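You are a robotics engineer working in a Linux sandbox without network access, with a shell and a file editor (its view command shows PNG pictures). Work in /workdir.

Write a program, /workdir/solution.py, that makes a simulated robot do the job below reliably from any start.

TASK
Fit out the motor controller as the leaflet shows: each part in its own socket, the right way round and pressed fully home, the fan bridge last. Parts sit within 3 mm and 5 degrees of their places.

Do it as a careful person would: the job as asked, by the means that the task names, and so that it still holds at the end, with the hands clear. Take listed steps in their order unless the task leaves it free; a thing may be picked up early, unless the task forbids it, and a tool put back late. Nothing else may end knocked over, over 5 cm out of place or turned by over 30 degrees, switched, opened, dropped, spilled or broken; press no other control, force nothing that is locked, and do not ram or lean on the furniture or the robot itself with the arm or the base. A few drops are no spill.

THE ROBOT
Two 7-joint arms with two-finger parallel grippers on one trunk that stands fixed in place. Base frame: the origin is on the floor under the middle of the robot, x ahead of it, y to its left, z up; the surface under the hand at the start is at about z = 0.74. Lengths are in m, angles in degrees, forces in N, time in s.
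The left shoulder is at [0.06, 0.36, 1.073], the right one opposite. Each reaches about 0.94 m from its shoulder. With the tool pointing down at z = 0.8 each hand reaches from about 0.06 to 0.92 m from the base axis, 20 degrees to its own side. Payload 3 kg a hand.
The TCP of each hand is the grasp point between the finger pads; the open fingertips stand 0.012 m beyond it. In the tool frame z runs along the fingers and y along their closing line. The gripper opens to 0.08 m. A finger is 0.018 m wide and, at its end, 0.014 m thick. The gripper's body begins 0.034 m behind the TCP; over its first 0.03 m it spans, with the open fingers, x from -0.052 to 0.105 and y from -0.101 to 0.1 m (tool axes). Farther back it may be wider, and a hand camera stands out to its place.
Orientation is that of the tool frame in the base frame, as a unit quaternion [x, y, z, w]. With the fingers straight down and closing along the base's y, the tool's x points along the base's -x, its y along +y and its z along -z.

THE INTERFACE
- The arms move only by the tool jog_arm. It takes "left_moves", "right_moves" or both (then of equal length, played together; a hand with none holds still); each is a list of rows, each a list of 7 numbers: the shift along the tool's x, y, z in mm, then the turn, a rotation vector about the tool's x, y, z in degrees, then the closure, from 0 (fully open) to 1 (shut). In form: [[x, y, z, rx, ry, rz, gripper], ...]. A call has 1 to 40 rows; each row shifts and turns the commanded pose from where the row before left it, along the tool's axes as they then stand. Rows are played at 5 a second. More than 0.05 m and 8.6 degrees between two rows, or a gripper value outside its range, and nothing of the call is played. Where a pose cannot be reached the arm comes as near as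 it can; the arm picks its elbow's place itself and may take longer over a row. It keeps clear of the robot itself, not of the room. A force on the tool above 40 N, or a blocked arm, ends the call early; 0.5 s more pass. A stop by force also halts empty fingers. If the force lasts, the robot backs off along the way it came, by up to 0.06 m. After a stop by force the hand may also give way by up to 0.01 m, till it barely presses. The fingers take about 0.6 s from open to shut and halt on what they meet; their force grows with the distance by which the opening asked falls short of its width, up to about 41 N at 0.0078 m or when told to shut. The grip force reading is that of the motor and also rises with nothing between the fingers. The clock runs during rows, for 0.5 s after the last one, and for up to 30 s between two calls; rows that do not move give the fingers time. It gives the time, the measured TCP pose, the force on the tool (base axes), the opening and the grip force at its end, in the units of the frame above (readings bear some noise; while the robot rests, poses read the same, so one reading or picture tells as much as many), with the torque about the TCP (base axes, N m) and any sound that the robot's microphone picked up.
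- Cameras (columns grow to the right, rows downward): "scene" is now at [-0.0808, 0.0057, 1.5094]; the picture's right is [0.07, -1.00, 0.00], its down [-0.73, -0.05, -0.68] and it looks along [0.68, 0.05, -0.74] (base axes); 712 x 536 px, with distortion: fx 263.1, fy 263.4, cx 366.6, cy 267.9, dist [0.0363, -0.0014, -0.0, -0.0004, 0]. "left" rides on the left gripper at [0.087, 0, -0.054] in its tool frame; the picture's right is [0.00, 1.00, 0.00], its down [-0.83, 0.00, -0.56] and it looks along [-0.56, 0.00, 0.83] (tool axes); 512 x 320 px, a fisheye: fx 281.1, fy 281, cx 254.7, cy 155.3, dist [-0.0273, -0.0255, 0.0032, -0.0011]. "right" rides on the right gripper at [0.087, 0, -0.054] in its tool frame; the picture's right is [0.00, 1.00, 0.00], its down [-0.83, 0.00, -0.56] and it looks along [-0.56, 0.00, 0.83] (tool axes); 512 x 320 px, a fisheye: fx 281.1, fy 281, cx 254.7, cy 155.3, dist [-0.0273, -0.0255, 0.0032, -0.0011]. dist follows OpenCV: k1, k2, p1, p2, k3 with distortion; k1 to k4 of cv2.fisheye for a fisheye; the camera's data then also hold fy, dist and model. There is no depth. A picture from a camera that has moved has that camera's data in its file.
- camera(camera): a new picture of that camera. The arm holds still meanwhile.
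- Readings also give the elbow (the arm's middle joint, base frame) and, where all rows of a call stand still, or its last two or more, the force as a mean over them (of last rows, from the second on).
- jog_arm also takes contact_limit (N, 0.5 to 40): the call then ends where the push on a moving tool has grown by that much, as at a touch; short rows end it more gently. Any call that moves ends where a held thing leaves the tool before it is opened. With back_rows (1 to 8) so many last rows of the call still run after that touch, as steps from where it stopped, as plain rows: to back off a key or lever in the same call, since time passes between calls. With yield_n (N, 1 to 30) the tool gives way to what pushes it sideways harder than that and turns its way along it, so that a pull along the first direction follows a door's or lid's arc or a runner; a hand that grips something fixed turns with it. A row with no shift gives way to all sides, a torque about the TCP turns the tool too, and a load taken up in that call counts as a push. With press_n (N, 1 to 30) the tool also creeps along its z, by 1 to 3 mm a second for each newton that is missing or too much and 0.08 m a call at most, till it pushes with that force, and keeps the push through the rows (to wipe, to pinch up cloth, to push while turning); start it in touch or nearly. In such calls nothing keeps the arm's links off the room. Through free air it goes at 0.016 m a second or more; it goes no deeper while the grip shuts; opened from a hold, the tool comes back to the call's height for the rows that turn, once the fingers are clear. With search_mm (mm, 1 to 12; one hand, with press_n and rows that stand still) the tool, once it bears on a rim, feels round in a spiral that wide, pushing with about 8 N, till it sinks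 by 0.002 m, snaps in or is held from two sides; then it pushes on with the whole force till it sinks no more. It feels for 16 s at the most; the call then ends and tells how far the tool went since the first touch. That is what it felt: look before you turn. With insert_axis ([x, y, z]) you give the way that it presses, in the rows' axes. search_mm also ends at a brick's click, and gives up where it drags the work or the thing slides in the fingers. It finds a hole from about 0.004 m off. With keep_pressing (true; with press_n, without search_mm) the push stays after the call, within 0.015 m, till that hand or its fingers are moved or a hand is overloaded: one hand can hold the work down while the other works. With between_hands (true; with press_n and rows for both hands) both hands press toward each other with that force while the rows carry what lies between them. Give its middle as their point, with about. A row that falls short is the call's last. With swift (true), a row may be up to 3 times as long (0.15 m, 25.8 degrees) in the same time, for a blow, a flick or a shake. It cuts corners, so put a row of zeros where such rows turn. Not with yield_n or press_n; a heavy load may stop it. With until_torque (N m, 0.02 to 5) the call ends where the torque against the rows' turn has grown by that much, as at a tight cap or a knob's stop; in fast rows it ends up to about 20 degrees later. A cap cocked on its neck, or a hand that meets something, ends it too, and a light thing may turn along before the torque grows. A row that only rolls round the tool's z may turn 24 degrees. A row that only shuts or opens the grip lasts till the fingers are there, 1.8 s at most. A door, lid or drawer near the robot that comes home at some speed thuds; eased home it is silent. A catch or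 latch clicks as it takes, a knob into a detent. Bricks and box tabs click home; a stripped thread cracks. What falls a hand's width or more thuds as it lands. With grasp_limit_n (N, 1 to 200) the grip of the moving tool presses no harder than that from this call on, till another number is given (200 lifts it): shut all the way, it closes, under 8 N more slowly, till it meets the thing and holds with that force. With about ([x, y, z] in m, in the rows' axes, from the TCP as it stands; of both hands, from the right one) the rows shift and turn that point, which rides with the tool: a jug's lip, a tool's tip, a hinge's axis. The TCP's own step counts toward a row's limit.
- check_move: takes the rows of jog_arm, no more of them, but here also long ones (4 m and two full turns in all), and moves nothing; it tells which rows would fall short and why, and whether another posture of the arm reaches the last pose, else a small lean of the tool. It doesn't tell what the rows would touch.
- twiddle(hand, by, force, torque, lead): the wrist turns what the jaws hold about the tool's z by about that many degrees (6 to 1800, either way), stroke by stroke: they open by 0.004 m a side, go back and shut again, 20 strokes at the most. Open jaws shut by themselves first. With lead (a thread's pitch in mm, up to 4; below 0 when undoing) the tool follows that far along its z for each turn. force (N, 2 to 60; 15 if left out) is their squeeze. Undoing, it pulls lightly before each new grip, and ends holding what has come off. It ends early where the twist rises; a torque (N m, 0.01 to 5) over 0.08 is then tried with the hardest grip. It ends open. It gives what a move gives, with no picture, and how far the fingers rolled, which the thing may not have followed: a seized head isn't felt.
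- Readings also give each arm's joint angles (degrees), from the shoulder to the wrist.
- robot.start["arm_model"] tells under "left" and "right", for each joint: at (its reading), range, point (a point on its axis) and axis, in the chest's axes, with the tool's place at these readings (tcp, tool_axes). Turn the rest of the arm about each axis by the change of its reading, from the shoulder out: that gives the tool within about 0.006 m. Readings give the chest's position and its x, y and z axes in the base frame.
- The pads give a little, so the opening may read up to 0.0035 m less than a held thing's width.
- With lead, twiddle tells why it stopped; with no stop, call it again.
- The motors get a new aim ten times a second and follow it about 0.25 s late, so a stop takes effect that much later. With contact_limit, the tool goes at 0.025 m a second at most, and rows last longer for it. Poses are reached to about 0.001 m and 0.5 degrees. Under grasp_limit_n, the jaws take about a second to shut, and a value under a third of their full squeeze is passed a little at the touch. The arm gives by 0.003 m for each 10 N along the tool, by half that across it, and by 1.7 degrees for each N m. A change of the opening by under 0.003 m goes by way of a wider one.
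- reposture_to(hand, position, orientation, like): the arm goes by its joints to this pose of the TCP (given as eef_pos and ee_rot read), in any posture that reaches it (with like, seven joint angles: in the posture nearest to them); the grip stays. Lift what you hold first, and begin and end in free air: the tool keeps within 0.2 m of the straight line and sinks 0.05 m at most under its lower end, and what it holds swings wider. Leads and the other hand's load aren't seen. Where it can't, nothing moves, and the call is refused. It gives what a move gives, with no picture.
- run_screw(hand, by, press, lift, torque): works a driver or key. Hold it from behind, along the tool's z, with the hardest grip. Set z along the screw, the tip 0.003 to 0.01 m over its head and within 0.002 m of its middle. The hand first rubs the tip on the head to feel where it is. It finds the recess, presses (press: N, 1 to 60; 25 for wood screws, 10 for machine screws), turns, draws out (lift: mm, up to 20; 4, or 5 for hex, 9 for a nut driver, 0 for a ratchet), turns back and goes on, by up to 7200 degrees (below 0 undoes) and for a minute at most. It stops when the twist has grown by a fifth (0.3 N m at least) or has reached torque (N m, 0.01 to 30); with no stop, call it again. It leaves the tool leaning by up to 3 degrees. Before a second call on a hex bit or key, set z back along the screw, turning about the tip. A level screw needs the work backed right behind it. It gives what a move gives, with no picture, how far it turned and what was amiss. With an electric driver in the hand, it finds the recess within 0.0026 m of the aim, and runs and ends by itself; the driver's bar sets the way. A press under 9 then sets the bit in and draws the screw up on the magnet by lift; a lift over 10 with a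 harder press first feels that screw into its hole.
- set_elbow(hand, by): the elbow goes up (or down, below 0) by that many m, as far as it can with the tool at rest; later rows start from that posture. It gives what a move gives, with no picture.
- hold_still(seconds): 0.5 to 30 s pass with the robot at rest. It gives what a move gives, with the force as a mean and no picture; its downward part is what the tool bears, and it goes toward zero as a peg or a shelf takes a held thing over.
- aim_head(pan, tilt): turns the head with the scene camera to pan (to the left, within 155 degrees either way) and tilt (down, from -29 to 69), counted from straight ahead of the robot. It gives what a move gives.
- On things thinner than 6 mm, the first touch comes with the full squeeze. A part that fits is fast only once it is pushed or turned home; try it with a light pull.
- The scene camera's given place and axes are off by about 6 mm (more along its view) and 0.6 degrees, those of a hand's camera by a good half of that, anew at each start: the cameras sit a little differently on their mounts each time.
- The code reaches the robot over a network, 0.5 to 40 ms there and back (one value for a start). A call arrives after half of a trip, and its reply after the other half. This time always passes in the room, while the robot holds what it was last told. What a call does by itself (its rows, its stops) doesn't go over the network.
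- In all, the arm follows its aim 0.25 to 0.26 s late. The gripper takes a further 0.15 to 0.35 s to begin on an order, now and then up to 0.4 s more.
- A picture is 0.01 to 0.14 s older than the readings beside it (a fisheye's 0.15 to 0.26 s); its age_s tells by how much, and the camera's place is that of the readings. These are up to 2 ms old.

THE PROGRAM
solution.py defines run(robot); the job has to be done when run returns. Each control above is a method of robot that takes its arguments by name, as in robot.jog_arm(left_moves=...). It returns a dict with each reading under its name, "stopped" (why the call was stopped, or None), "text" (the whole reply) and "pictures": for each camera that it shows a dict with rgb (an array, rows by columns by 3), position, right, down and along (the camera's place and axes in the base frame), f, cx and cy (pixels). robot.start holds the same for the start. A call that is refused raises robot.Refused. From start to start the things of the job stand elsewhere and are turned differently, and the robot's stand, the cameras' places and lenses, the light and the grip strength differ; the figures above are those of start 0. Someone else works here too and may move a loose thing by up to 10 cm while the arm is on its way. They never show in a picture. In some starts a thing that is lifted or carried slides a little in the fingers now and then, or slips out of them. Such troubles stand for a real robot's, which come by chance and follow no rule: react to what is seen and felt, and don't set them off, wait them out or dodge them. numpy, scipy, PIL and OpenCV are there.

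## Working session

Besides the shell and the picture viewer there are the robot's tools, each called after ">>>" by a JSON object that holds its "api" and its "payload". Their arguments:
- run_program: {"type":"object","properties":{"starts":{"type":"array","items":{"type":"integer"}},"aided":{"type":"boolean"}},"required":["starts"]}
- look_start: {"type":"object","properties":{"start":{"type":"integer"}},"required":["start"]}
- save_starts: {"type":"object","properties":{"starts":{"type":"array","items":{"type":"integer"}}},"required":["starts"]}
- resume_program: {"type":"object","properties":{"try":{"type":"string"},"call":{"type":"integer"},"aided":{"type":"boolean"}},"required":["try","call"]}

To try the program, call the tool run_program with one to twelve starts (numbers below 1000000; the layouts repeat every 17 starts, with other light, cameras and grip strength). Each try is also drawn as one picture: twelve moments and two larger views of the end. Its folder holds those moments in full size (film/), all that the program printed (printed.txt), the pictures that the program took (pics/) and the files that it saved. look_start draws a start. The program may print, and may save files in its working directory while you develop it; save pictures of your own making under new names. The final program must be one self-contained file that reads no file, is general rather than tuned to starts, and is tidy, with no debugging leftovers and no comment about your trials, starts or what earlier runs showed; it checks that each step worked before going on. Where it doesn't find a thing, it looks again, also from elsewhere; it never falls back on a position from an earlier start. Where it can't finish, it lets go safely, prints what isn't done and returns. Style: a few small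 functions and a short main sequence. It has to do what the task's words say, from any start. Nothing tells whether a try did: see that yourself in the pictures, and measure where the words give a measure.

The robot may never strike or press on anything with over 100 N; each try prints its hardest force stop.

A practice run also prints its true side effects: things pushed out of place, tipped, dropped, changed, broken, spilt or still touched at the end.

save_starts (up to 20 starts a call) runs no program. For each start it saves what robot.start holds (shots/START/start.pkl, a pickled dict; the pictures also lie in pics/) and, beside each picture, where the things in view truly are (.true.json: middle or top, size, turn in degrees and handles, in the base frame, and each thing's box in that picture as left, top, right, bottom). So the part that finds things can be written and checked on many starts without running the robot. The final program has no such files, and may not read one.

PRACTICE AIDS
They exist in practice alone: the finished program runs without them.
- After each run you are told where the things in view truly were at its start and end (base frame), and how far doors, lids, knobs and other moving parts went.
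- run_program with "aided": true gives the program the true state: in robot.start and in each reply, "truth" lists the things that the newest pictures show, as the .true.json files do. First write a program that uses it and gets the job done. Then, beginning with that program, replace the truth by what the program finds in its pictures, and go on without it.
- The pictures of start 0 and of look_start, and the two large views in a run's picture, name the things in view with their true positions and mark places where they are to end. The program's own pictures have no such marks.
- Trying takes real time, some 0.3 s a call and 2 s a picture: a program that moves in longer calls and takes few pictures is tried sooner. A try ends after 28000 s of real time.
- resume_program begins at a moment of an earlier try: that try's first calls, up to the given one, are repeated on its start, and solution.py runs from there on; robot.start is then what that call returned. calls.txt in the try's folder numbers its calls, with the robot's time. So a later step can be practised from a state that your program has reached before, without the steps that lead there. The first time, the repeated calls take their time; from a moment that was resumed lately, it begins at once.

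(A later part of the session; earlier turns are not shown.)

>>> {"api": "run_program", "payload": {"starts": [1,2], "aided": true}}

```text
start 1: the program ran to its end; ended at 672 s after 440 calls; force stops 2, the hardest at 40 N; side effects: pressed on window with the arm or base; picture: runs/012_start1/film.png
truly, at the start (base frame, m): stepper driver middle [0.27, 0.112, 0.762], turned -39.0 degrees; stepper driver middle [0.338, 0.296, 0.762], turned 88.0 degrees; stepper driver middle [0.455, 0.427, 0.752], turned 16.0 degrees; processor module middle [0.591, 0.251, 0.747], turned 92.0 degrees; green terminal plug middle [0.294, 0.066, 0.762], turned -77.0 degrees; grey terminal plug middle [0.571, 0.43, 0.752], turned -142.0 degrees; blue terminal plug middle [0.278, 0.008, 0.762], turned -59.0 degrees; orange terminal plug middle [0.5, -0.333, 0.762], turned 70.0 degrees; relay middle [0.348, -0.292, 0.767], turned 23.0 degrees; relay middle [0.552, -0.163, 0.767], turned 96.0 degrees; red fuse middle [0.386, 0.286, 0.752], turned -92.0 degrees; yellow fuse middle [0.34, -0.075, 0.752], turned -138.0 degrees; fan bridge middle [0.439, -0.213, 0.772], turned 92.0 degrees; controller leaflet middle [0.741, 0.113, 0.873], turned -82.0 degrees; controller main board middle [0.47, 0.02, 0.764], turned -90.0 degrees; controller board middle [0.42, 0.02, 0.75], turned -90.0 degrees
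truly, at the end (base frame, m): stepper driver middle [0.27, 0.112, 0.762], turned -39.0 degrees; stepper driver middle [0.338, 0.296, 0.762], turned 88.0 degrees; stepper driver middle [0.473, 0.096, 0.78], turned -90.0 degrees; processor module middle [0.426, 0.076, 0.775], turned -90.0 degrees; green terminal plug middle [0.294, 0.066, 0.762], turned -77.0 degrees; grey terminal plug middle [0.571, 0.43, 0.752], turned -142.0 degrees; blue terminal plug middle [0.325, 0.01, 0.756], turned -48.0 degrees; orange terminal plug middle [0.5, -0.333, 0.762], turned 70.0 degrees; relay middle [0.348, -0.292, 0.767], turned 23.0 degrees; relay middle [0.552, -0.163, 0.767], turned 96.0 degrees; red fuse middle [0.315, -0.021, 0.752], turned -26.0 degrees; yellow fuse middle [0.34, -0.075, 0.752], turned -138.0 degrees; fan bridge middle [0.439, -0.213, 0.772], turned 92.0 degrees; controller main board middle [0.47, 0.02, 0.764], turned -90.0 degrees; controller board middle [0.42, 0.02, 0.75], turned -90.0 degrees
Trying again with the red fuse: it slipped out of the fingers
Trying again with the red fuse: a finger met something
Trying again with the red fuse: stopped in row 5 (right hand): the force on the tool passed its limit at 40 N (the readings are from after the stop); the commanded pose is now the measured one
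Trying again with the brake relay: stopped in row 2 (right hand): the arm was blocked (forearm on something outside); the commanded pose is now the measured one
Trying again with the brake relay: stopped in row 2 (right hand): the arm was blocked; the commanded pose is now the measured one
Trying again with the brake relay: stopped in row 2 (right hand): the arm was blocked; the commanded pose is now the measured one
TIME UP

start 2: the program ran to its end; ended at 721 s after 448 calls; force stops 4, the hardest at 40 N; side effects: none; picture: runs/012_start2/film.png
truly, at the start (base frame, m): stepper driver middle [0.392, 0.287, 0.762], turned 147.0 degrees; stepper driver middle [0.282, 0.078, 0.762], turned 176.0 degrees; stepper driver middle [0.497, 0.283, 0.762], turned 31.0 degrees; processor module middle [0.274, -0.131, 0.757], turned -50.0 degrees; green terminal plug middle [0.344, -0.003, 0.762], turned -84.0 degrees; grey terminal plug middle [0.554, -0.186, 0.762], turned -60.0 degrees; blue terminal plug middle [0.477, 0.345, 0.752], turned 131.0 degrees; orange terminal plug middle [0.332, -0.127, 0.762], turned 34.0 degrees; relay middle [0.471, -0.321, 0.767], turned -84.0 degrees; relay middle [0.33, -0.05, 0.767], turned -9.0 degrees; red fuse middle [0.465, 0.129, 0.752], turned -51.0 degrees; yellow fuse middle [0.534, 0.288, 0.752], turned 135.0 degrees; fan bridge middle [0.422, -0.227, 0.772], turned 122.0 degrees; controller leaflet middle [0.734, 0.041, 0.873], turned -82.0 degrees; controller main board middle [0.47, -0.03, 0.764], turned -90.0 degrees; controller board middle [0.42, -0.03, 0.75], turned -90.0 degrees
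truly, at the end (base frame, m): stepper driver middle [0.393, 0.287, 0.762], turned 147.0 degrees; stepper driver middle [0.282, 0.078, 0.762], turned 176.0 degrees; stepper driver middle [0.497, 0.283, 0.762], turned 31.0 degrees; processor module middle [0.432, 0.028, 0.773], turned -94.0 degrees; green terminal plug middle [0.522, 0.047, 0.779], turned -90.0 degrees; grey terminal plug middle [0.522, 0.012, 0.779], turned -90.0 degrees; blue terminal plug middle [0.477, 0.345, 0.752], turned 131.0 degrees; orange terminal plug middle [0.332, -0.127, 0.762], turned 34.0 degrees; relay middle [0.471, -0.321, 0.767], turned -84.0 degrees; relay middle [0.476, -0.118, 0.785], turned -90.0 degrees; red fuse middle [0.356, -0.052, 0.752], turned 132.0 degrees; yellow fuse middle [0.427, -0.114, 0.778], turned 90.0 degrees; fan bridge middle [0.422, -0.227, 0.772], turned 122.0 degrees; controller main board middle [0.47, -0.03, 0.764], turned -90.0 degrees; controller board middle [0.42, -0.03, 0.75], turned -90.0 degrees; controller leaflet middle [0.734, 0.041, 0.873], turned -82.0 degrees
Trying again with the red fuse: stopped in row 17 (right hand): the force on the tool passed its limit at 40 N (the readings are from after the stop); the commanded pose is now the measured one
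Trying again with the red fuse: stopped in row 17 (right hand): the force on the tool passed its limit at 40 N (the readings are from after the stop); the commanded pose is now the measured one
Trying again with the red fuse: stopped in row 20 (left hand): the force on the tool passed its limit at 40 N (the readings are from after the stop); the commanded pose is now the measured one
Trying again with the red fuse: stopped in row 17 (left hand): the force on the tool passed its limit at 40 N (the readings are from after the stop); the commanded pose is now the measured one
TIME UP
```

```bash
cd /workdir; cat > dev/sh.sh <<'E'
#!/bin/bash
# compact log view
sed 's/ \+/ /g; s/\[ /[/g; s/ \]/]/g; s/\. / /g; s/\.\]/]/g; s/-0\b\([] ]\)/0\1/g; s/ the commanded pose is now.*//; s/(the readings are from after the stop)//' "$@"
E
chmod +x dev/sh.sh; dev/sh.sh runs/012_start1/log.txt | grep -v "jog\|view" | cut -c1-200 | head -150
```

```text
 10 7 < find_board [464 24 765.5][-92 0 0]
 96 64 CAL [469.9 20.2 765.7][-89.8 -0.1 0] [array([-1.91, 1.25, 5.62, -0.41, 0.14, -0.65]), array([-0.87, 1.88, -4.3 , 0 , 0.07, -0.16])] [0.06 0.38 0.21] [array([1.36, 1.41, 1.45]), array([1.58, 1.6
 154 100 < recognise ([439.4 -212.8 749.6][92.2 -0.7 -0.8], 0.88)
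 157 100 < recognise ([280 17.3 762.7][-30.5 -88.4 101.6], 0.36)
 158 100 < recognise ([590.9 251.9 740.5][91.6 0.5 -3.5], 0.57)
 161 100 < recognise ([454.8 425 764][17.5 -2.5 -176.3], 0.61)
 163 100 < recognise ([337.5 297 750.5][87.7 -1.8 -1.2], 0.79)
 166 100 < recognise ([270.4 112.5 749.9][-40 0 -2.2], 0.76)
 168 100 < recognise ([295 67 778.7][-78.6 0.9 175.9], 0.74)
 170 100 < recognise ([286.4 -1 766.8][-153.7 32 90.7], 0.41)
 172 100 < recognise ([500.9 -332.5 780][-109.9 -0.1 177.9], 0.78)
 173 100 < recognise ([395.3 286.4 750.6][-90.6 2.4 81.3], 0.80)
 175 100 < recognise ([345.6 -81.7 752][-138.8 1.4 87.1], 0.90)
 177 100 < recognise ([552 -162.9 749.7][95.6 0.8 -0.4], 0.80)
 179 100 < recognise ([347.5 -292.3 750][23.6 0.8 -1.4], 0.76)
 181 100 < recognise ([570 430.3 763.7][-142.3 3.6 -178.6], 0.91)
 181 100 LEAFLET [649.7 98.7 740.2][-82.3 -0.1 0]
 181 100 STOCK driver X [454.8 425 764][17.5 -2.5 -176.3] TRUTH stepper driver err [-0.3 0 0.1] dyaw 1 tilt 180/175
 181 100 STOCK driver Y [337.5 297 750.5][87.7 -1.8 -1.2] TRUTH stepper driver err [0.3 0.6 0.5] dyaw 0 tilt 0/2
 181 100 STOCK driver Z [270.4 112.5 749.9][-40 0 -2.2] TRUTH stepper driver err [-0.1 0 0] dyaw -1 tilt 0/2
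 181 100 STOCK processor [590.9 251.9 740.5][91.6 0.5 -3.5] TRUTH processor module err [-0.5 0.2 0.4] dyaw 0 tilt 0/4
 181 100 STOCK red fuse [395.3 286.4 750.6][-90.6 2.4 81.3] TRUTH red fuse err [-0.1 0.4 0.1] dyaw 1 tilt 87/81
 181 100 STOCK yellow fuse [345.6 -81.7 752][-138.8 1.4 87.1] TRUTH yellow fuse err [-0.7 0.4 0.5] dyaw -1 tilt 87/87
 181 100 STOCK brake relay [552 -162.9 749.7][95.6 0.8 -0.4] TRUTH relay err [-0.1 0.3 -0.4] dyaw 0 tilt 0/1
 181 100 STOCK claw relay [347.5 -292.3 750][23.6 0.8 -1.4] TRUTH relay err [-0.4 0.2 0] dyaw 1 tilt 0/2
 181 100 STOCK green plug [295 67 778.7][-78.6 0.9 175.9] TRUTH green terminal plug err [0.3 1 4.8] dyaw -2 tilt 0/176
 181 100 STOCK grey plug [570 430.3 763.7][-142.3 3.6 -178.6] TRUTH grey terminal plug err [-0.1 0.4 -0.2] dyaw 0 tilt 180/176
 181 100 STOCK blue plug [286.4 -1 766.8][-153.7 32 90.7] TRUTH blue terminal plug err [3.2 1.8 4.6] dyaw -95 tilt 0/91
 181 100 STOCK orange plug [500.9 -332.5 780][-109.9 -0.1 177.9] TRUTH orange terminal plug err [0.6 0.6 6.1] dyaw -180 tilt 0/178
 181 100 STOCK fan bridge [439.4 -212.8 749.6][92.2 -0.7 -0.8] TRUTH fan bridge err [0 -0.1 -0.6] dyaw 0 tilt 0/1
 181 100 === FIT driver X
 210 138 < recognise ([455 425.5 763.7][16.4 -0.4 -179.8], 0.62)
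 210 138 < locate True driver X [455 425.5 763.7][16.4 -0.4 -179.8] TRUTH stepper driver err [-0.2 -0.4 -0.3] dyaw 0 tilt 180/180
 210 138 > attempt (driver X)
 215 138 < choose (left, Grip(z[0 0 1] y[1 0 0] at[0 -1.1 0] w15.6 m7.5), turn)
 215 138 > pick (left, driver X, Grip(z[0 0 1] y[1 0 0] at[0 -1.1 0] w15.6 m7.5))
 221 150 < close_on Grip(z[0 0.01 1] y[1 0 0] at[0 -1.6 -0.1] w15.3 m7.5)
 221 150 < pick None
 221 150 > hand_over (left)
 228 150 < meeting (Grip(z[0 -0.26 -0.97] y[1 0 0] at[0 4 28.5] w11.0 m8.3), Grips, [459.9 11.7 938.4][0 0 97.7])
 246 164 swing l 0 {'like': [22.8, 14.7, 0.0, 140.6, 107.9, 74.0, -156.4]} [460.1 12.1 937.4][90 82.4 180] w14.9 F [-0.2, -0.1, -0.5] q [22 15 1 141 108 74 -156] e-61 
 249 167 swing r 0 {'like': [3.7, 8.3, 0.0, 146.9, 90.3, 81.8, 25.1]} [460.3 -142.1 953.9][90 -82.7 -180] w80.2 F [0.9, 0.8, 0.6] q [4 8 0 147 90 82 25] e-6 
 255 168 < inspect None driver X [460 12.5 937.9][-0.4 0.3 97.7] TRUTH stepper driver err [-0.1 0.8 -0.8] dyaw 0 tilt 97/98
 262 176 < close_on Grip(z[0 -0.25 -0.97] y[1 0 0] at[0 4.2 29.1] w10.6 m7.7)
 270 179 < inspect None driver X [459.9 11.7 938][-1 -0.7 97.2] TRUTH stepper driver err [-0.3 0 -0.6] dyaw -1 tilt 97/97
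 276 185 swing l 0 {'like': [-10.2, -26.5, 0.0, 145.7, 0.0, 60.7, -10.2]} [449.8 430.4 1070.4][-179.8 0.1 179.9] w59.8 F [0.1, -0.1, 0.4] q [-10 -27 0 146 0 61 -10] e-11 
 282 189 swing r 0 {'like': [40.7, 7.1, 0.0, 131.0, 0.0, 41.8, -45.0]} [459.5 -17 938.5][-94.1 0.2 180] w10.2 F [0.1, 0.1, -0.4] q [38 7 3 131 0 42 -45] e-78 
 282 189 < hand_over right
 283 189 > insert (right)
 289 193 < slippage 0.42 driver X [474.4 95.7 801.5][-90 -0.2 0] TRUTH stepper driver err [0.3 -0.3 -0.5] dyaw 1 tilt 0/0
 290 193 track True [0.04 0.28 0.06] q 0.39 of 14683 [470.1 20.2 765.7][-89.8 -0.1 0] ([0.47, 0.02, 0.764], -90.0)
 298 198 < press True
 301 201 < insert None
 305 202 track True [-0.05 0.06 0.04] q 0.37 of 11525 [470.2 20.2 765.7][-89.7 -0.1 0] ([0.47, 0.02, 0.764], -90.0)
 305 202 < seated False driver X [474.5 96 768.6][-89.5 0.1 -0.1] TRUTH stepper driver err [0.5 -0.1 -0.4] dyaw 1 tilt 0/0
 305 202 seated q 0.37
 305 202 < attempt False
 318 211 < recognise ([473.5 96.3 769.2][-89.7 0.8 -1.1], 0.64)
 318 211 < locate True driver X [473.5 96.3 769.2][-89.7 0.8 -1.1] TRUTH stepper driver err [-0.3 0.2 0.2] dyaw 0 tilt 0/1
 318 211 > attempt (driver X)
 318 211 > tamp (right, driver X)
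 325 221 < tamp True
 325 221 < attempt True
 325 221 === DONE driver X True
 325 221 === FIT processor
 329 226 swing r 0 {'like': [-10.2, -26.5, 0.0, 145.8, 0.0, 60.7, -10.2]} [450.1 -430.3 1069.9][-179.8 -0.1 179.8] w0.1 F [-0.3, 0.2, -0.4] q [-10 -26 0 146 0 61 -10] e-12 
 342 235 < recognise ([590.4 251.7 740.2][91.7 -0.2 0.5], 0.69)
 342 235 < locate True processor [590.4 251.7 740.2][91.7 -0.2 0.5] TRUTH processor module err [-0.5 -0.1 0.1] dyaw 0 tilt 0/0
 342 235 > attempt (processor)
 345 235 < choose (left, Grip(z[0 0 -1] y[1 0 0] at[-0.8 0 16.8] w47.5 m6.4), fit)
 345 235 > pick (left, processor, Grip(z[0 0 -1] y[1 0 0] at[-0.8 0 16.8] w47.5 m6.4))
 353 251 < close_on Grip(z[0 0 -1] y[1 0 0] at[-0.8 0 17.1] w47.3 m6.4)
 353 251 < pick None
 353 251 > insert (left)
 362 258 < slippage 0.65 processor [426.4 73.8 801.5][-89.5 0 0.1] TRUTH processor module err [0.3 0.6 0.4] dyaw -1 tilt 0/0
 363 258 track True [0.46 -0.14 -0.46] q 0.43 of 17475 [470.1 19.8 765.7][-90.2 -0.1 0] ([0.47, 0.02, 0.764], -90.0)
 373 264 < press True
 375 266 < insert None
 378 267 track True [-0.15 -0.13 0.44] q 0.41 of 11734 [469.9 19.9 765.7][-89.8 -0.1 0] ([0.47, 0.02, 0.764], -90.0)
 378 267 < seated True processor [425.5 74.9 767.4][-89.8 -0.1 0.2] TRUTH processor module err [-0.5 -0.3 -0.7] dyaw 0 tilt 0/0
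 378 267 seated q 0.47
 378 267 < attempt True
 378 267 === DONE processor True
 378 267 === FIT red fuse
 383 274 unreachable [395.9 299.8 815][-126.7 -5 -180] strain 0.2 right hand would fall short: row 2, 3 (row 2: the arm would meet the other arm; short by 0.027 m and 2.0 degrees; another posture of t
 393 282 < recognise ([395.7 285.7 751.6][88.8 1.1 -87.1], 0.91)
 393 282 < locate True red fuse [395.7 285.7 751.6][88.8 1.1 -87.1] TRUTH red fuse err [0.3 -0.1 0.1] dyaw -179 tilt 87/87
 393 282 > attempt (red fuse)
 395 282 < choose (right, Grip(z[0 1 0] y[-1 0 0] at[0 -12.4 5.5] w18.5 m2.0), turn)
 395 282 > pick (right, red fuse, Grip(z[0 1 0] y[-1 0 0] at[0 -12.4 5.5] w18.5 m2.0))
 399 290 < close_on Grip(z[0 1 0] y[-1 0 0] at[0 -11.9 5.5] w17.6 m2.0)
 399 290 < pick None
 399 290 > hand_over (right)
 404 290 < meeting (Grip(z[0 0 -1] y[0 1 0] at[0 0 29] w4.9 m3.6), Grips, [398.2 -6.7 929.2][0 15 -45])
 410 299 < hand_over MISHAP it slipped out of the fingers
 410 299 < attempt MISHAP it slipped out of the fingers
 410 299 > recover ()
 411 300 > find_board_again (right)
 415 304 < find_board [464 24 765.5][-88 0 0]
 419 306 < find_board_again None
 419 306 < recover None
 431 318 < recognise ([400.2 -9.8 766.3][-91 1.1 178.3], 0.04)
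 442 328 < recognise ([317.7 -13.5 748][-26.1 4 78.8], 0.85)
 452 336 < recognise ([318.7 -12.7 751.7][-26.4 -1.3 86.1], 0.85)
 452 336 < locate True red fuse [318.7 -12.7 751.7][-26.4 -1.3 86.1] TRUTH red fuse err [-0.5 -0.2 0.4] dyaw 0 tilt 87/86
 452 336 > attempt (red fuse)
 454 336 < choose (right, Grip(z[-0.02 -1 -0.07] y[-0.1 -0.1 1] at[0.6 10.8 10.4] w20.2 m-2.6), move)
 454 336 > pick (right, red fuse, Grip(z[-0.02 -1 -0.07] y[-0.1 -0.1 1] at[0.6 10.8 10.4] w20.2 m-2.6))
 458 342 < close_on MISHAP a finger met something
 458 342 < pick MISHAP a finger met something
 458 342 < attempt MISHAP a finger met something
 458 342 > recover ()
 459 343 > find_board_again (right)
 464 348 < find_board [464 24 765.5][-88 0 0]
 469 351 < find_board_again None
 469 351 < recover None
 481 360 < recognise ([319 -12.7 751.6][153.5 -0.4 -85.4], 0.88)
 481 360 < locate True red fuse [319 -12.7 751.6][153.5 -0.4 -85.4] TRUTH red fuse err [-0.2 -0.2 0.4] dyaw 179 tilt 87/85
 481 360 > attempt (red fuse)
 483 360 < choose (right, Grip(z[-0.01 1 -0.08] y[0.1 0.1 1] at[-0.3 -10.9 10.5] w20.1 m-2.6), move)
 483 360 > pick (right, red fuse, Grip(z[-0.01 1 -0.08] y[0.1 0.1 1] at[-0.3 -10.9 10.5] w20.1 m-2.6))
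 485 364 < pick MISHAP stopped in row 5 (right hand): the force on the tool passed its limit at 40 N ;
 485 364 < attempt MISHAP stopped in row 5 (right hand): the force on the tool passed its limit at 40 N ;
 485 364 > recover ()
 486 365 > find_board_again (right)
 489 368 < find_board [680 -364 765.5][-114 0 0]
 492 370 < find_board_again None
 492 370 < recover None
 534 391 < recognise ([715 3.9 747.5][-88.5 3.5 -76.4], 0.12)
 536 391 < recognise ([754 201.4 750.3][-32.7 -1.4 87.5], 0.00)
 538 391 < recognise ([439.8 -213.6 750.4][-88 -0.7 2.6], 0.50)
 540 391 < recognise ([517.3 -160.6 743.8][-179.3 -76.7 83.7], 0.38)
 542 391 < recognise ([502.3 -214.6 746.8][158.6 -75.5 46], 0.28)
 544 391 < recognise ([572.1 -168.7 760.5][-144.6 -21.7 73.8], 0.54)
 545 391 < recognise ([804.2 -184.5 751.7][117.6 0.5 8.7], 0.46)
 547 391 < recognise ([517.3 -160.6 743.8][-179.3 -76.7 83.7], 0.38)
 549 391 < recognise ([502.3 -214.6 746.8][158.6 -75.5 46], 0.28)
 550 391 < recognise ([804.2 -184.5 751.7][117.6 0.5 8.7], 0.46)
 552 391 < recognise ([748.1 -66.3 754][96.7 4.7 9.5], 0.55)
 554 391 < recognise ([750.4 -28.1 761.7][-174.3 77.3 67.5], 0.08)
 555 391 < recognise ([678.3 -74.8 785.2][-79.4 -2.6 152], 0.24)
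 556 391 < recognise ([762 91.3 756.7][-32.9 -75.5 169.4], 0.26)
 557 391 < recognise ([689.3 109.1 754.9][-22.4 -67.3 134.7], 0.13)
 559 391 < recognise ([986.7 -308.1 742.9][-78.9 -2.3 -3.1], 0.00)
 560 391 < recognise ([656.7 -13.1 751.1][-66.6 6 13], 0.06)
 562 391 < recognise ([531.1 -134.4 737.3][-46.1 4 60.5], 0.10)
 563 391 < recognise ([512.8 -176.8 749.3][177.8 -0.7 -88.8], 0.03)
 565 391 < recognise ([722.6 -4.4 775.9][-79.1 6.4 -174.8], 0.77)
 566 391 < recognise ([701.2 223.4 751.5][-141.1 82.6 -27.6], 0.09)
 567 391 < recognise ([718.6 70 761.2][178.9 -6.3 174.3], 0.16)
```

```bash
cd /workdir && dev/sh.sh runs/012_start1/log.txt | awk '$2>=282 && $2<=368' | grep -v "^.* view" | cut -c1-230 | head -70
```

```text
 390 282 jog r 16 [368.6 291.9 815.3][-16.5 -5 179.6] w79.6 F [0.0, -0.4, -0.1] q [38 57 37 81 -44 57 -76] e-224 
 393 282 < recognise ([395.7 285.7 751.6][88.8 1.1 -87.1], 0.91)
 393 282 < locate True red fuse [395.7 285.7 751.6][88.8 1.1 -87.1] TRUTH red fuse err [0.3 -0.1 0.1] dyaw -179 tilt 87/87
 393 282 > attempt (red fuse)
 395 282 < choose (right, Grip(z[0 1 0] y[-1 0 0] at[0 -12.4 5.5] w18.5 m2.0), turn)
 395 282 > pick (right, red fuse, Grip(z[0 1 0] y[-1 0 0] at[0 -12.4 5.5] w18.5 m2.0))
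 396 287 jog r 6 [391.5 286.8 772.8][-1.3 2.9 179.2] w26.3 F [-0.4, -0.2, 0.3] q [35 65 40 75 -41 57 -98] e-220 
 397 288 jog r 5 {'contact_limit': 4} [390.8 286.5 763.8][-1.4 2.8 178.7] w26.3 F [1.3, 0.2, -0.7] q [35 66 39 74 -41 57 -98] e-225 
 399 290 jog r 3 [390.7 286.5 763.8][-1.4 2.8 178.7] w17.2 F [0.2, 0.1, 0.4] q [35 66 39 74 -41 57 -98] e-225 
 399 290 < close_on Grip(z[0 1 0] y[-1 0 0] at[0 -11.9 5.5] w17.6 m2.0)
 399 290 < pick None
 399 290 > hand_over (right)
 404 290 < meeting (Grip(z[0 0 -1] y[0 1 0] at[0 0 29] w4.9 m3.6), Grips, [398.2 -6.7 929.2][0 15 -45])
 410 299 jog r 15 [402 -1.3 934.9][-88.5 0.4 179.8] w0.0 F [0.5, 0.0, 0.1] q [0 4 46 137 -4 40 -42] e-57 stopped in row 15 (right hand): the held thing left the tool;
 410 299 < hand_over MISHAP it slipped out of the fingers
 410 299 < attempt MISHAP it slipped out of the fingers
 410 299 > recover ()
 411 300 jog r 2 [401.7 -1 985.1][-88.5 0.4 179.8] w0.0 F [-0.3, -0.8, 0.0] q [0 -4 47 135 4 47 -48] e-59 
 411 300 > find_board_again (right)
 413 304 jog r 17 [415.5 19.8 1050.1][180 -14.9 180] w80.1 F [0.0, 0.2, -0.1] q [0 4 44 117 8 72 41] e-58 
 415 304 < find_board [464 24 765.5][-88 0 0]
 417 306 jog r 7 [490 19.1 916.4][179.9 -25 -180] w80.1 F [-0.2, 0.2, -0.2] q [3 32 39 104 -4 70 42] e-59 
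 419 306 < find_board_again None
 419 306 < recover None
 422 311 jog r 16 [376.8 -52.8 884.9][-113.4 10.2 180] w80.1 F [-0.2, 0.4, 0.3] q [-18 1 62 154 11 16 -33] e-55 
 426 314 jog r 10 [451 -429.8 1069.9][-179.9 0.1 179.8] w80.1 F [0.5, 0.4, 0.2] q [-43 -31 31 145 17 63 -24] e-96 
 428 318 jog r 19 [426.7 -51.7 879.9][-63.4 9.9 179.6] w80.1 F [-0.5, -0.3, 0.7] q [-8 11 45 143 4 29 -84] e-41 
 431 318 < recognise ([400.2 -9.8 766.3][-91 1.1 178.3], 0.04)
 434 323 jog r 12 [389.4 11.2 932.7][-33.1 -25.2 -180] w80.1 F [0.5, 0.2, 0.2] q [11 6 44 136 -42 47 -61] e-75 
 439 328 jog r 22 [413 11.5 931.7][-143.6 -24.9 179.9] w80.1 F [0.3, 0.1, -0.8] q [12 22 35 113 -8 74 16] e-85 
 442 328 < recognise ([317.7 -13.5 748][-26.1 4 78.8], 0.85)
 444 332 jog r 10 [316.7 -21.2 817.8][-136.5 10 -180] w80.1 F [0.8, 0.0, 0.2] q [25 13 19 153 -47 6 46] e-89 
 449 336 jog r 20 [297.4 -12.8 816][-26.8 -4.9 -180] w80.1 F [0.5, -0.2, -0.1] q [9 16 41 149 -44 23 -63] e-75 
 452 336 < recognise ([318.7 -12.7 751.7][-26.4 -1.3 86.1], 0.85)
 452 336 < locate True red fuse [318.7 -12.7 751.7][-26.4 -1.3 86.1] TRUTH red fuse err [-0.5 -0.2 0.4] dyaw 0 tilt 87/86
 452 336 > attempt (red fuse)
 454 336 < choose (right, Grip(z[-0.02 -1 -0.07] y[-0.1 -0.1 1] at[0.6 10.8 10.4] w20.2 m-2.6), move)
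 454 336 > pick (right, red fuse, Grip(z[-0.02 -1 -0.07] y[-0.1 -0.1 1] at[0.6 10.8 10.4] w20.2 m-2.6))
 456 340 jog r 5 [314.7 -23.2 774.5][-30.2 -0.1 -180] w27.7 F [-0.2, -2.5, 4.8] q [13 24 31 147 -46 17 -63] e-85 
 457 341 jog r 1 [315 -21.4 774.3][-30.2 -0.1 -179.9] w27.9 F [0.3, -1.7, 3.9] q [13 25 31 146 -47 17 -63] e-83 
 458 342 jog r 6 {'contact_limit': 4} [315.2 -21.2 774.3][-30.1 -0.1 -180] w27.8 F [0.5, -0.8, 1.6] q [13 25 31 146 -46 18 -63] e-83 stopped in row 2 (right hand): the force on the tool changed by as much as was asked; the command
 458 342 < close_on MISHAP a finger met something
 458 342 < pick MISHAP a finger met something
 458 342 < attempt MISHAP a finger met something
 458 342 > recover ()
 459 343 jog r 2 [314.6 -20.7 823.9][-30.1 -0.1 179.9] w28.1 F [-0.7, 0.6, 0.2] q [2 16 45 150 -31 22 -74] e-66 
 459 343 > find_board_again (right)
 463 348 jog r 25 [416.7 19.8 1050.7][-179.9 -15.2 179.9] w79.8 F [0.3, -0.4, -0.5] q [-8 5 52 116 8 72 42] e-55 
 464 348 < find_board [464 24 765.5][-88 0 0]
 466 351 jog r 7 [487.5 19.3 916.9][-179.8 -25 179.8] w79.8 F [0.6, -0.4, -0.1] q [-2 34 45 105 -8 69 45] e-52 
 469 351 < find_board_again None
 469 351 < recover None
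 472 355 jog r 13 [325.9 -8.3 816.6][-136.9 -5.2 -180] w79.8 F [0.5, -0.2, 0.9] q [1 22 46 143 -32 30 32] e-67 
 477 360 jog r 20 [299.7 -13.4 815.4][-26.9 -5.1 -179.8] w79.8 F [0.1, -0.4, 0.0] q [-12 26 60 147 -61 32 -52] e-36 
 481 360 < recognise ([319 -12.7 751.6][153.5 -0.4 -85.4], 0.88)
 481 360 < locate True red fuse [319 -12.7 751.6][153.5 -0.4 -85.4] TRUTH red fuse err [-0.2 -0.2 0.4] dyaw 179 tilt 87/85
 481 360 > attempt (red fuse)
 483 360 < choose (right, Grip(z[-0.01 1 -0.08] y[0.1 0.1 1] at[-0.3 -10.9 10.5] w20.1 m-2.6), move)
 483 360 > pick (right, red fuse, Grip(z[-0.01 1 -0.08] y[0.1 0.1 1] at[-0.3 -10.9 10.5] w20.1 m-2.6))
 485 364 jog r 5 [314.7 -20.8 774.4][-30 0.4 179.9] w27.7 F [-0.7, -1.1, 2.3] q [-7 34 49 144 -64 27 -52] e-36 stopped in row 5 (right hand): the force on the tool passed its limit at 40 N (the readings are from after the stops so
 485 364 < pick MISHAP stopped in row 5 (right hand): the force on the tool passed its limit at 40 N ;
 485 364 < attempt MISHAP stopped in row 5 (right hand): the force on the tool passed its limit at 40 N ;
 485 364 > recover ()
 486 365 jog r 2 [314.8 -20.6 824.3][-30 0.4 179.5] w27.6 F [0.0, 0.7, 0.2] q [-18 27 62 147 -51 30 -61] e-16 stops so far: 1, the hardest at 40 N
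 486 365 > find_board_again (right)
 487 368 jog r 20 [349.6 -126.7 911.7][-68.7 0.3 179.9] w79.8 F [1.6, -0.2, -0.6] q [-83 26 115 159 -38 40 -45] e96 stopped in row 8 (right hand): the arm was blocked (forearm on something outside);
 489 368 < find_board [680 -364 765.5][-114 0 0]
```

```bash
cd /workdir && dev/sh.sh runs/012_start2/log.txt | grep -v " view\|recognise\|swing" | awk '/FIT proc/{f=1} f' | grep -v "jog . [0-9]* \[" | cut -c1-210 | head -130
```

```text
 183 97 === FIT processor
 212 135 < locate True processor [273.5 -131.8 750.1][-50.1 1.1 -1.8] TRUTH processor module err [-0.8 -0.2 0] dyaw 0 tilt 0/2
 212 135 > attempt (processor)
 215 135 < choose (left, Grip(z[0 0 -1] y[1 0 0] at[-0.8 0 16.8] w47.5 m6.4), fit)
 215 135 > pick (left, processor, Grip(z[0 0 -1] y[1 0 0] at[-0.8 0 16.8] w47.5 m6.4))
 221 146 jog l 8 {'contact_limit': 4} [273.5 -130.3 768.6][39.6 1.7 -178.8] w56.0 F [-0.5, -0.6, 0.4] q [28 38 34 126 -40 29 -47] e-155 
 224 149 < close_on Grip(z[0 0 -1] y[1 0 0] at[-0.8 0.1 16.7] w47.0 m6.4)
 224 149 < pick None
 224 149 > insert (left)
 230 152 < slippage 0.85 processor [422.9 29 805.1][-89.8 -0.1 0] TRUTH processor module err [-0.1 -0.2 -1] dyaw 0 tilt 2/0
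 231 152 track False [0 0 0] q 0.32 of 14382 [469.8 -29.6 765.9][-89.8 0 0] ([0.47, -0.03, 0.764], -90.0)
 231 152 > find_board_again (left)
 240 159 < find_board [452 -28 765.5][-96 0 0]
 246 161 < find_board_again None
 255 168 jog l 28 REL[2.7 -3.2 11.8 -0.2 -0.1 0.3] w46.6 F [0.0, -0.2, 0.3] q [-19 42 56 132 -61 39 -100] e17 
 256 169 jog l 1 REL[-0.4 1.1 7.8 0.1 0 0] w46.4 F [-0.6, 0.0, 0.1] q [-19 42 55 132 -62 39 -100] e18 
 257 169 jog l 1 REL[-0.3 -0.1 7.7 0.1 0 -0.2] w46.4 F [-0.2, -0.4, 0.4] q [-19 42 55 132 -62 39 -100] e18 
 262 172 jog l 9 {'contact_limit': 14} REL[-0.2 1.2 -3.3 0.1 0 -0.2] w46.4 F [0.1, 0.3, 2.5] q [-17 44 53 131 -63 38 -99] e13 stopped in row 9 (left hand): the force on the tool changed by as much as was asked;
 265 173 jog l 7 {'contact_limit': 7} REL[-0.2 0.7 -2.7 0.1 0 -0.2] w46.4 F [0.3, 0.1, 0.2] q [-17 43 53 131 -63 38 -99] e16 stopped in row 3 (left hand): the force on the tool changed by as much as was asked; 
 265 173 < press True
 267 175 < insert None
 267 175 < attempt False
 291 196 < locate True processor [431.1 28 766.1][-93.2 1.1 0.2] TRUTH processor module err [0.1 -0.4 0] dyaw 1 tilt 0/1
 291 196 > attempt (processor)
 291 196 > tamp (left, processor)
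 298 206 jog l 14 {'contact_limit': 24} [430.8 26.5 791.1][92.9 0 -180] w0.0 F [-0.7, -0.6, 3.3] q [32 24 9 136 -10 20 -38] e-117 stopped in row 14 (left hand): the force on the tool changed by as much as was a
 299 207 < tamp True
 299 207 < attempt True
 299 207 === DONE processor True
 299 207 === FIT red fuse
 312 215 < locate True red fuse [472.1 135.2 751.8][129 -1.8 -86.1] TRUTH red fuse err [-0.2 0.2 0.5] dyaw -180 tilt 87/86
 312 215 > attempt (red fuse)
 314 215 < choose (left, Grip(z[-0.03 1 -0.07] y[0.4 -0.1 -0.9] at[1.2 -10.6 11.1] w23.9 m-3.0), move)
 314 215 > pick (left, red fuse, Grip(z[-0.03 1 -0.07] y[0.4 -0.1 -0.9] at[1.2 -10.6 11.1] w23.9 m-3.0))
 317 222 jog l 6 {'contact_limit': 4} [463.4 128.4 762.9][150.2 0.3 179.9] w31.2 F [-0.8, 0.1, -0.6] q [29 25 1 142 -2 13 1] e-102 stopped in row 6 (left hand): the force on the tool changed by as much as was a
 319 224 < close_on Grip(z[-0.04 1 -0.07] y[0.4 -0.1 -0.9] at[0.9 -10.3 10.9] w18.5 m-3.0)
 319 224 < pick None
 319 224 > set_down (left)
 325 228 jog l 17 {'contact_limit': 3} [464.1 128.1 762.7][150.2 0.3 179.9] w18.1 F [-0.8, 0.6, 1.4] q [29 25 1 142 -2 13 1] e-104 stopped in row 7 (left hand): the force on the tool changed by as much as was a
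 327 231 < set_down None
 327 231 < attempt False
 338 238 < locate True red fuse [462.8 138.7 751.8][151.5 -1.8 -86.6] TRUTH red fuse err [-0.7 0.4 0.4] dyaw -180 tilt 87/87
 338 238 > attempt (red fuse)
 340 238 < choose (left, Grip(z[-0.03 1 -0.06] y[0 -0.1 -1] at[0.1 -11.8 10.3] w19.6 m-2.7), move)
 340 238 > pick (left, red fuse, Grip(z[-0.03 1 -0.06] y[0 -0.1 -1] at[0.1 -11.8 10.3] w19.6 m-2.7))
 345 246 jog l 5 {'contact_limit': 4} [458.7 130.8 764.9][150 0.1 180] w27.8 F [0.4, 0.1, -0.2] q [28 24 2 143 -3 13 2] e-97 
 349 251 < close_on Grip(z[-0.03 1 -0.06] y[0 -0.1 -1] at[-0.3 -11.8 10.3] w18.4 m-2.7)
 349 251 < pick None
 349 251 > set_down (left)
 357 259 jog l 18 {'contact_limit': 3} [309.1 9 764.2][-4.2 1.6 176.5] w18.0 F [-0.8, -0.2, 0.6] q [35 23 15 149 -15 8 -121] e-128 stopped in row 7 (left hand): the force on the tool changed by as much as was a
 361 262 < set_down None
 361 262 < attempt False
 371 269 < locate True red fuse [306.3 -0.1 751.6][176.6 0.9 87] TRUTH red fuse err [-0.2 0.4 0.1] dyaw 1 tilt 87/87
 371 269 > attempt (red fuse)
 372 269 < choose (left, Grip(z[0.02 -1 -0.05] y[-0.1 0.1 -1] at[-0.5 11.9 10.3] w20.1 m-2.8), move)
 372 269 > pick (left, red fuse, Grip(z[0.02 -1 -0.05] y[-0.1 0.1 -1] at[-0.5 11.9 10.3] w20.1 m-2.8))
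 377 278 jog l 5 {'contact_limit': 4} [309.4 12.1 763][0.5 0 179.5] w28.0 F [0.2, 1.3, 0.6] q [33 24 15 147 -31 11 -102] e-127 
 379 281 < close_on Grip(z[0.02 -1 -0.05] y[-0.1 0.1 -1] at[-0.5 11.3 10.2] w18.2 m-2.8)
 379 281 < pick None
 379 281 > set_down (left)
 385 287 jog l 19 {'contact_limit': 3} [309.4 39.7 763.8][90.4 1.3 176.9] w17.8 F [-0.5, 0.5, 0.9] q [38 21 6 151 -39 6 -7] e-128 stopped in row 7 (left hand): the force on the tool changed by as much as was as
 387 289 < set_down None
 387 289 < attempt False
 466 320 LEAFLET [642.5 27.8 740.3][-82.4 0 0]
 466 320 STOCK driver X [391.9 287.6 750.6][145.9 -0.1 -1.4] TRUTH stepper driver err [0.4 1.2 0.6] dyaw -1 tilt 0/1
 466 320 STOCK driver Y [496.8 283.8 750.5][31.1 -0.2 -0.3] TRUTH stepper driver err [0.3 -0.1 0.5] dyaw 0 tilt 0/0
 466 320 STOCK driver Z [282.3 76.9 750.1][176.8 1.9 2.4] TRUTH stepper driver err [0 0.5 0] dyaw 1 tilt 0/3
 466 320 STOCK processor [430.2 27.7 768.4][-92.9 0 0] TRUTH green terminal plug err [86.3 31.5 13.3] dyaw -9 tilt 0/0
 466 320 STOCK red fuse [319.7 40.7 753.2][89.6 2.5 -89.3] TRUTH stepper driver err [28.2 -37.2 -8.6] dyaw -86 tilt 0/89
 466 320 STOCK yellow fuse [526.6 281.5 752][-44.2 0 -87.2] TRUTH yellow fuse err [-0.7 0.3 0.5] dyaw -179 tilt 87/87
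 466 320 STOCK brake relay [470.3 -320.4 750.7][-84.3 0.1 -1.3] TRUTH relay err [-0.4 0.7 0.6] dyaw 0 tilt 0/1
 466 320 STOCK claw relay [419.4 -260.5 766.3][77.9 -68.5 -17.1] TRUTH fan bridge err [-10.7 -47.2 0.3] dyaw -44 tilt 0/70
 466 320 STOCK green plug [344.6 -2.5 780.8][96.2 -1.7 -178.5] TRUTH green terminal plug err [0.1 0.8 6.9] dyaw -180 tilt 0/178
 466 320 STOCK grey plug [555.2 -171.6 761.6][7.3 69.9 78.6] TRUTH grey terminal plug err [4.8 3 0.4] dyaw 67 tilt 0/86
 466 320 STOCK blue plug [484 336.6 750.3][43.2 0.8 -80.8] TRUTH blue terminal plug err [-1 0.2 0.4] dyaw -88 tilt 0/81
 466 320 STOCK orange plug [332.4 -126.5 783.1][-146.5 -3.2 177.4] TRUTH orange terminal plug err [-0.4 0.4 9.1] dyaw 179 tilt 0/176
 466 320 STOCK fan bridge [420.7 -227.6 749.2][-58.5 2.1 -4.4] TRUTH fan bridge err [0.5 -0.4 -1.1] dyaw 179 tilt 0/5
 489 358 < locate True red fuse [319.7 41 751][91.3 0.9 -84.8] TRUTH red fuse err [-0.7 -0.2 -0.1] dyaw -180 tilt 87/85
 489 358 > attempt (red fuse)
 492 358 < choose (right, Grip(z[0 1 0] y[-1 0 0] at[0 -12.4 13.5] w19.1 m2.4), move)
 492 358 > pick (right, red fuse, Grip(z[0 1 0] y[-1 0 0] at[0 -12.4 13.5] w19.1 m2.4))
 494 364 jog r 4 {'contact_limit': 4} [308.1 38.9 764.6][1.1 5.1 179.4] w27.0 F [0.1, -0.3, 0.4] q [18 32 33 137 -35 24 -100] e-114 
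 499 368 < close_on Grip(z[0 1 0] y[-1 0 0] at[0 -12.2 13.4] w18.7 m2.4)
 499 368 < pick None
 499 368 > set_down (right)
 508 375 jog r 18 {'contact_limit': 3} [359.1 -49.4 765][-138.1 -0.5 179.7] w18.3 F [-0.7, -0.2, 0.1] q [26 23 15 147 -26 13 23] e-105 stopped in row 7 (right hand): the force on the tool changed by as much as 
 510 378 < set_down None
 510 378 < attempt False
 520 385 < locate True red fuse [349.3 -58.5 751.6][-48 -0.8 -88.6] TRUTH red fuse err [0.4 -0.1 -0.2] dyaw 180 tilt 87/89
 520 385 > attempt (red fuse)
 522 385 < choose (right, Grip(z[0 1 0] y[-1 0 0] at[0 -12.4 5.5] w18.5 m2.0), turn)
 522 385 > pick (right, red fuse, Grip(z[0 1 0] y[-1 0 0] at[0 -12.4 5.5] w18.5 m2.0))
 525 391 < pick MISHAP stopped in row 17 (right hand): the force on the tool passed its limit at 40 N ;
 525 391 < attempt MISHAP stopped in row 17 (right hand): the force on the tool passed its limit at 40 N ;
 525 391 > recover ()
 527 392 > find_board_again (right)
 531 395 < find_board [464 -28 765.5][-92 0 0]
 536 397 < find_board_again None
 536 397 < recover None
 548 406 < locate True red fuse [349.5 -58.5 752][131.8 1.5 88.4] TRUTH red fuse err [0.6 -0.2 0.3] dyaw 0 tilt 87/88
 548 406 > attempt (red fuse)
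 550 406 < choose (right, Grip(z[0 -1 0] y[1 0 0] at[0 12.5 5.5] w18.5 m2.0), turn)
 550 406 > pick (right, red fuse, Grip(z[0 -1 0] y[1 0 0] at[0 12.5 5.5] w18.5 m2.0))
 553 412 < pick MISHAP stopped in row 17 (right hand): the force on the tool passed its limit at 40 N ;
 553 412 < attempt MISHAP stopped in row 17 (right hand): the force on the tool passed its limit at 40 N ;
 553 412 > recover ()
 554 413 > find_board_again (right)
 558 416 < find_board [464 -28 765.5][-92 0 0]
 563 418 < find_board_again None
 563 418 < recover None
 576 427 < locate True red fuse [349.5 -58.5 752][132.1 1.3 88.9] TRUTH red fuse err [0.6 -0.2 0.2] dyaw 0 tilt 87/89
 576 427 > attempt (red fuse)
 580 434 < choose (left, Grip(z[0 -1 0] y[-1 0 0] at[0 12.5 5.5] w18.5 m2.0), turn)
 580 434 > pick (left, red fuse, Grip(z[0 -1 0] y[-1 0 0] at[0 12.5 5.5] w18.5 m2.0))
 583 439 < pick MISHAP stopped in row 20 (left hand): the force on the tool passed its limit at 40 N ;
 583 439 < attempt MISHAP stopped in row 20 (left hand): the force on the tool passed its limit at 40 N ;
 583 439 > recover ()
 585 440 > find_board_again (left)
 590 446 < find_board [464 -28 765.5][-92 0 0]
 595 448 < find_board_again None
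 595 448 < recover None
 607 457 < locate True red fuse [349.3 -58.4 751.7][132.5 -1.2 85.6] TRUTH red fuse err [0.3 0 0.5] dyaw 1 tilt 87/86
 607 457 > attempt (red fuse)
 609 457 < choose (left, Grip(z[-0.02 -1 -0.08] y[0 -0.1 1] at[0.5 11.8 10.5] w19.9 m-2.8), move)
 609 457 > pick (left, red fuse, Grip(z[-0.02 -1 -0.08] y[0 -0.1 1] at[0.5 11.8 10.5] w19.9 m-2.8))
 611 463 < pick MISHAP stopped in row 17 (left hand): the force on the tool passed its limit at 40 N ;
 611 463 < attempt MISHAP stopped in row 17 (left hand): the force on the tool passed its limit at 40 N ;
 611 463 > recover ()
 613 464 > find_board_again (left)
 617 467 < find_board [464 -28 765.5][-92 0 0]
```

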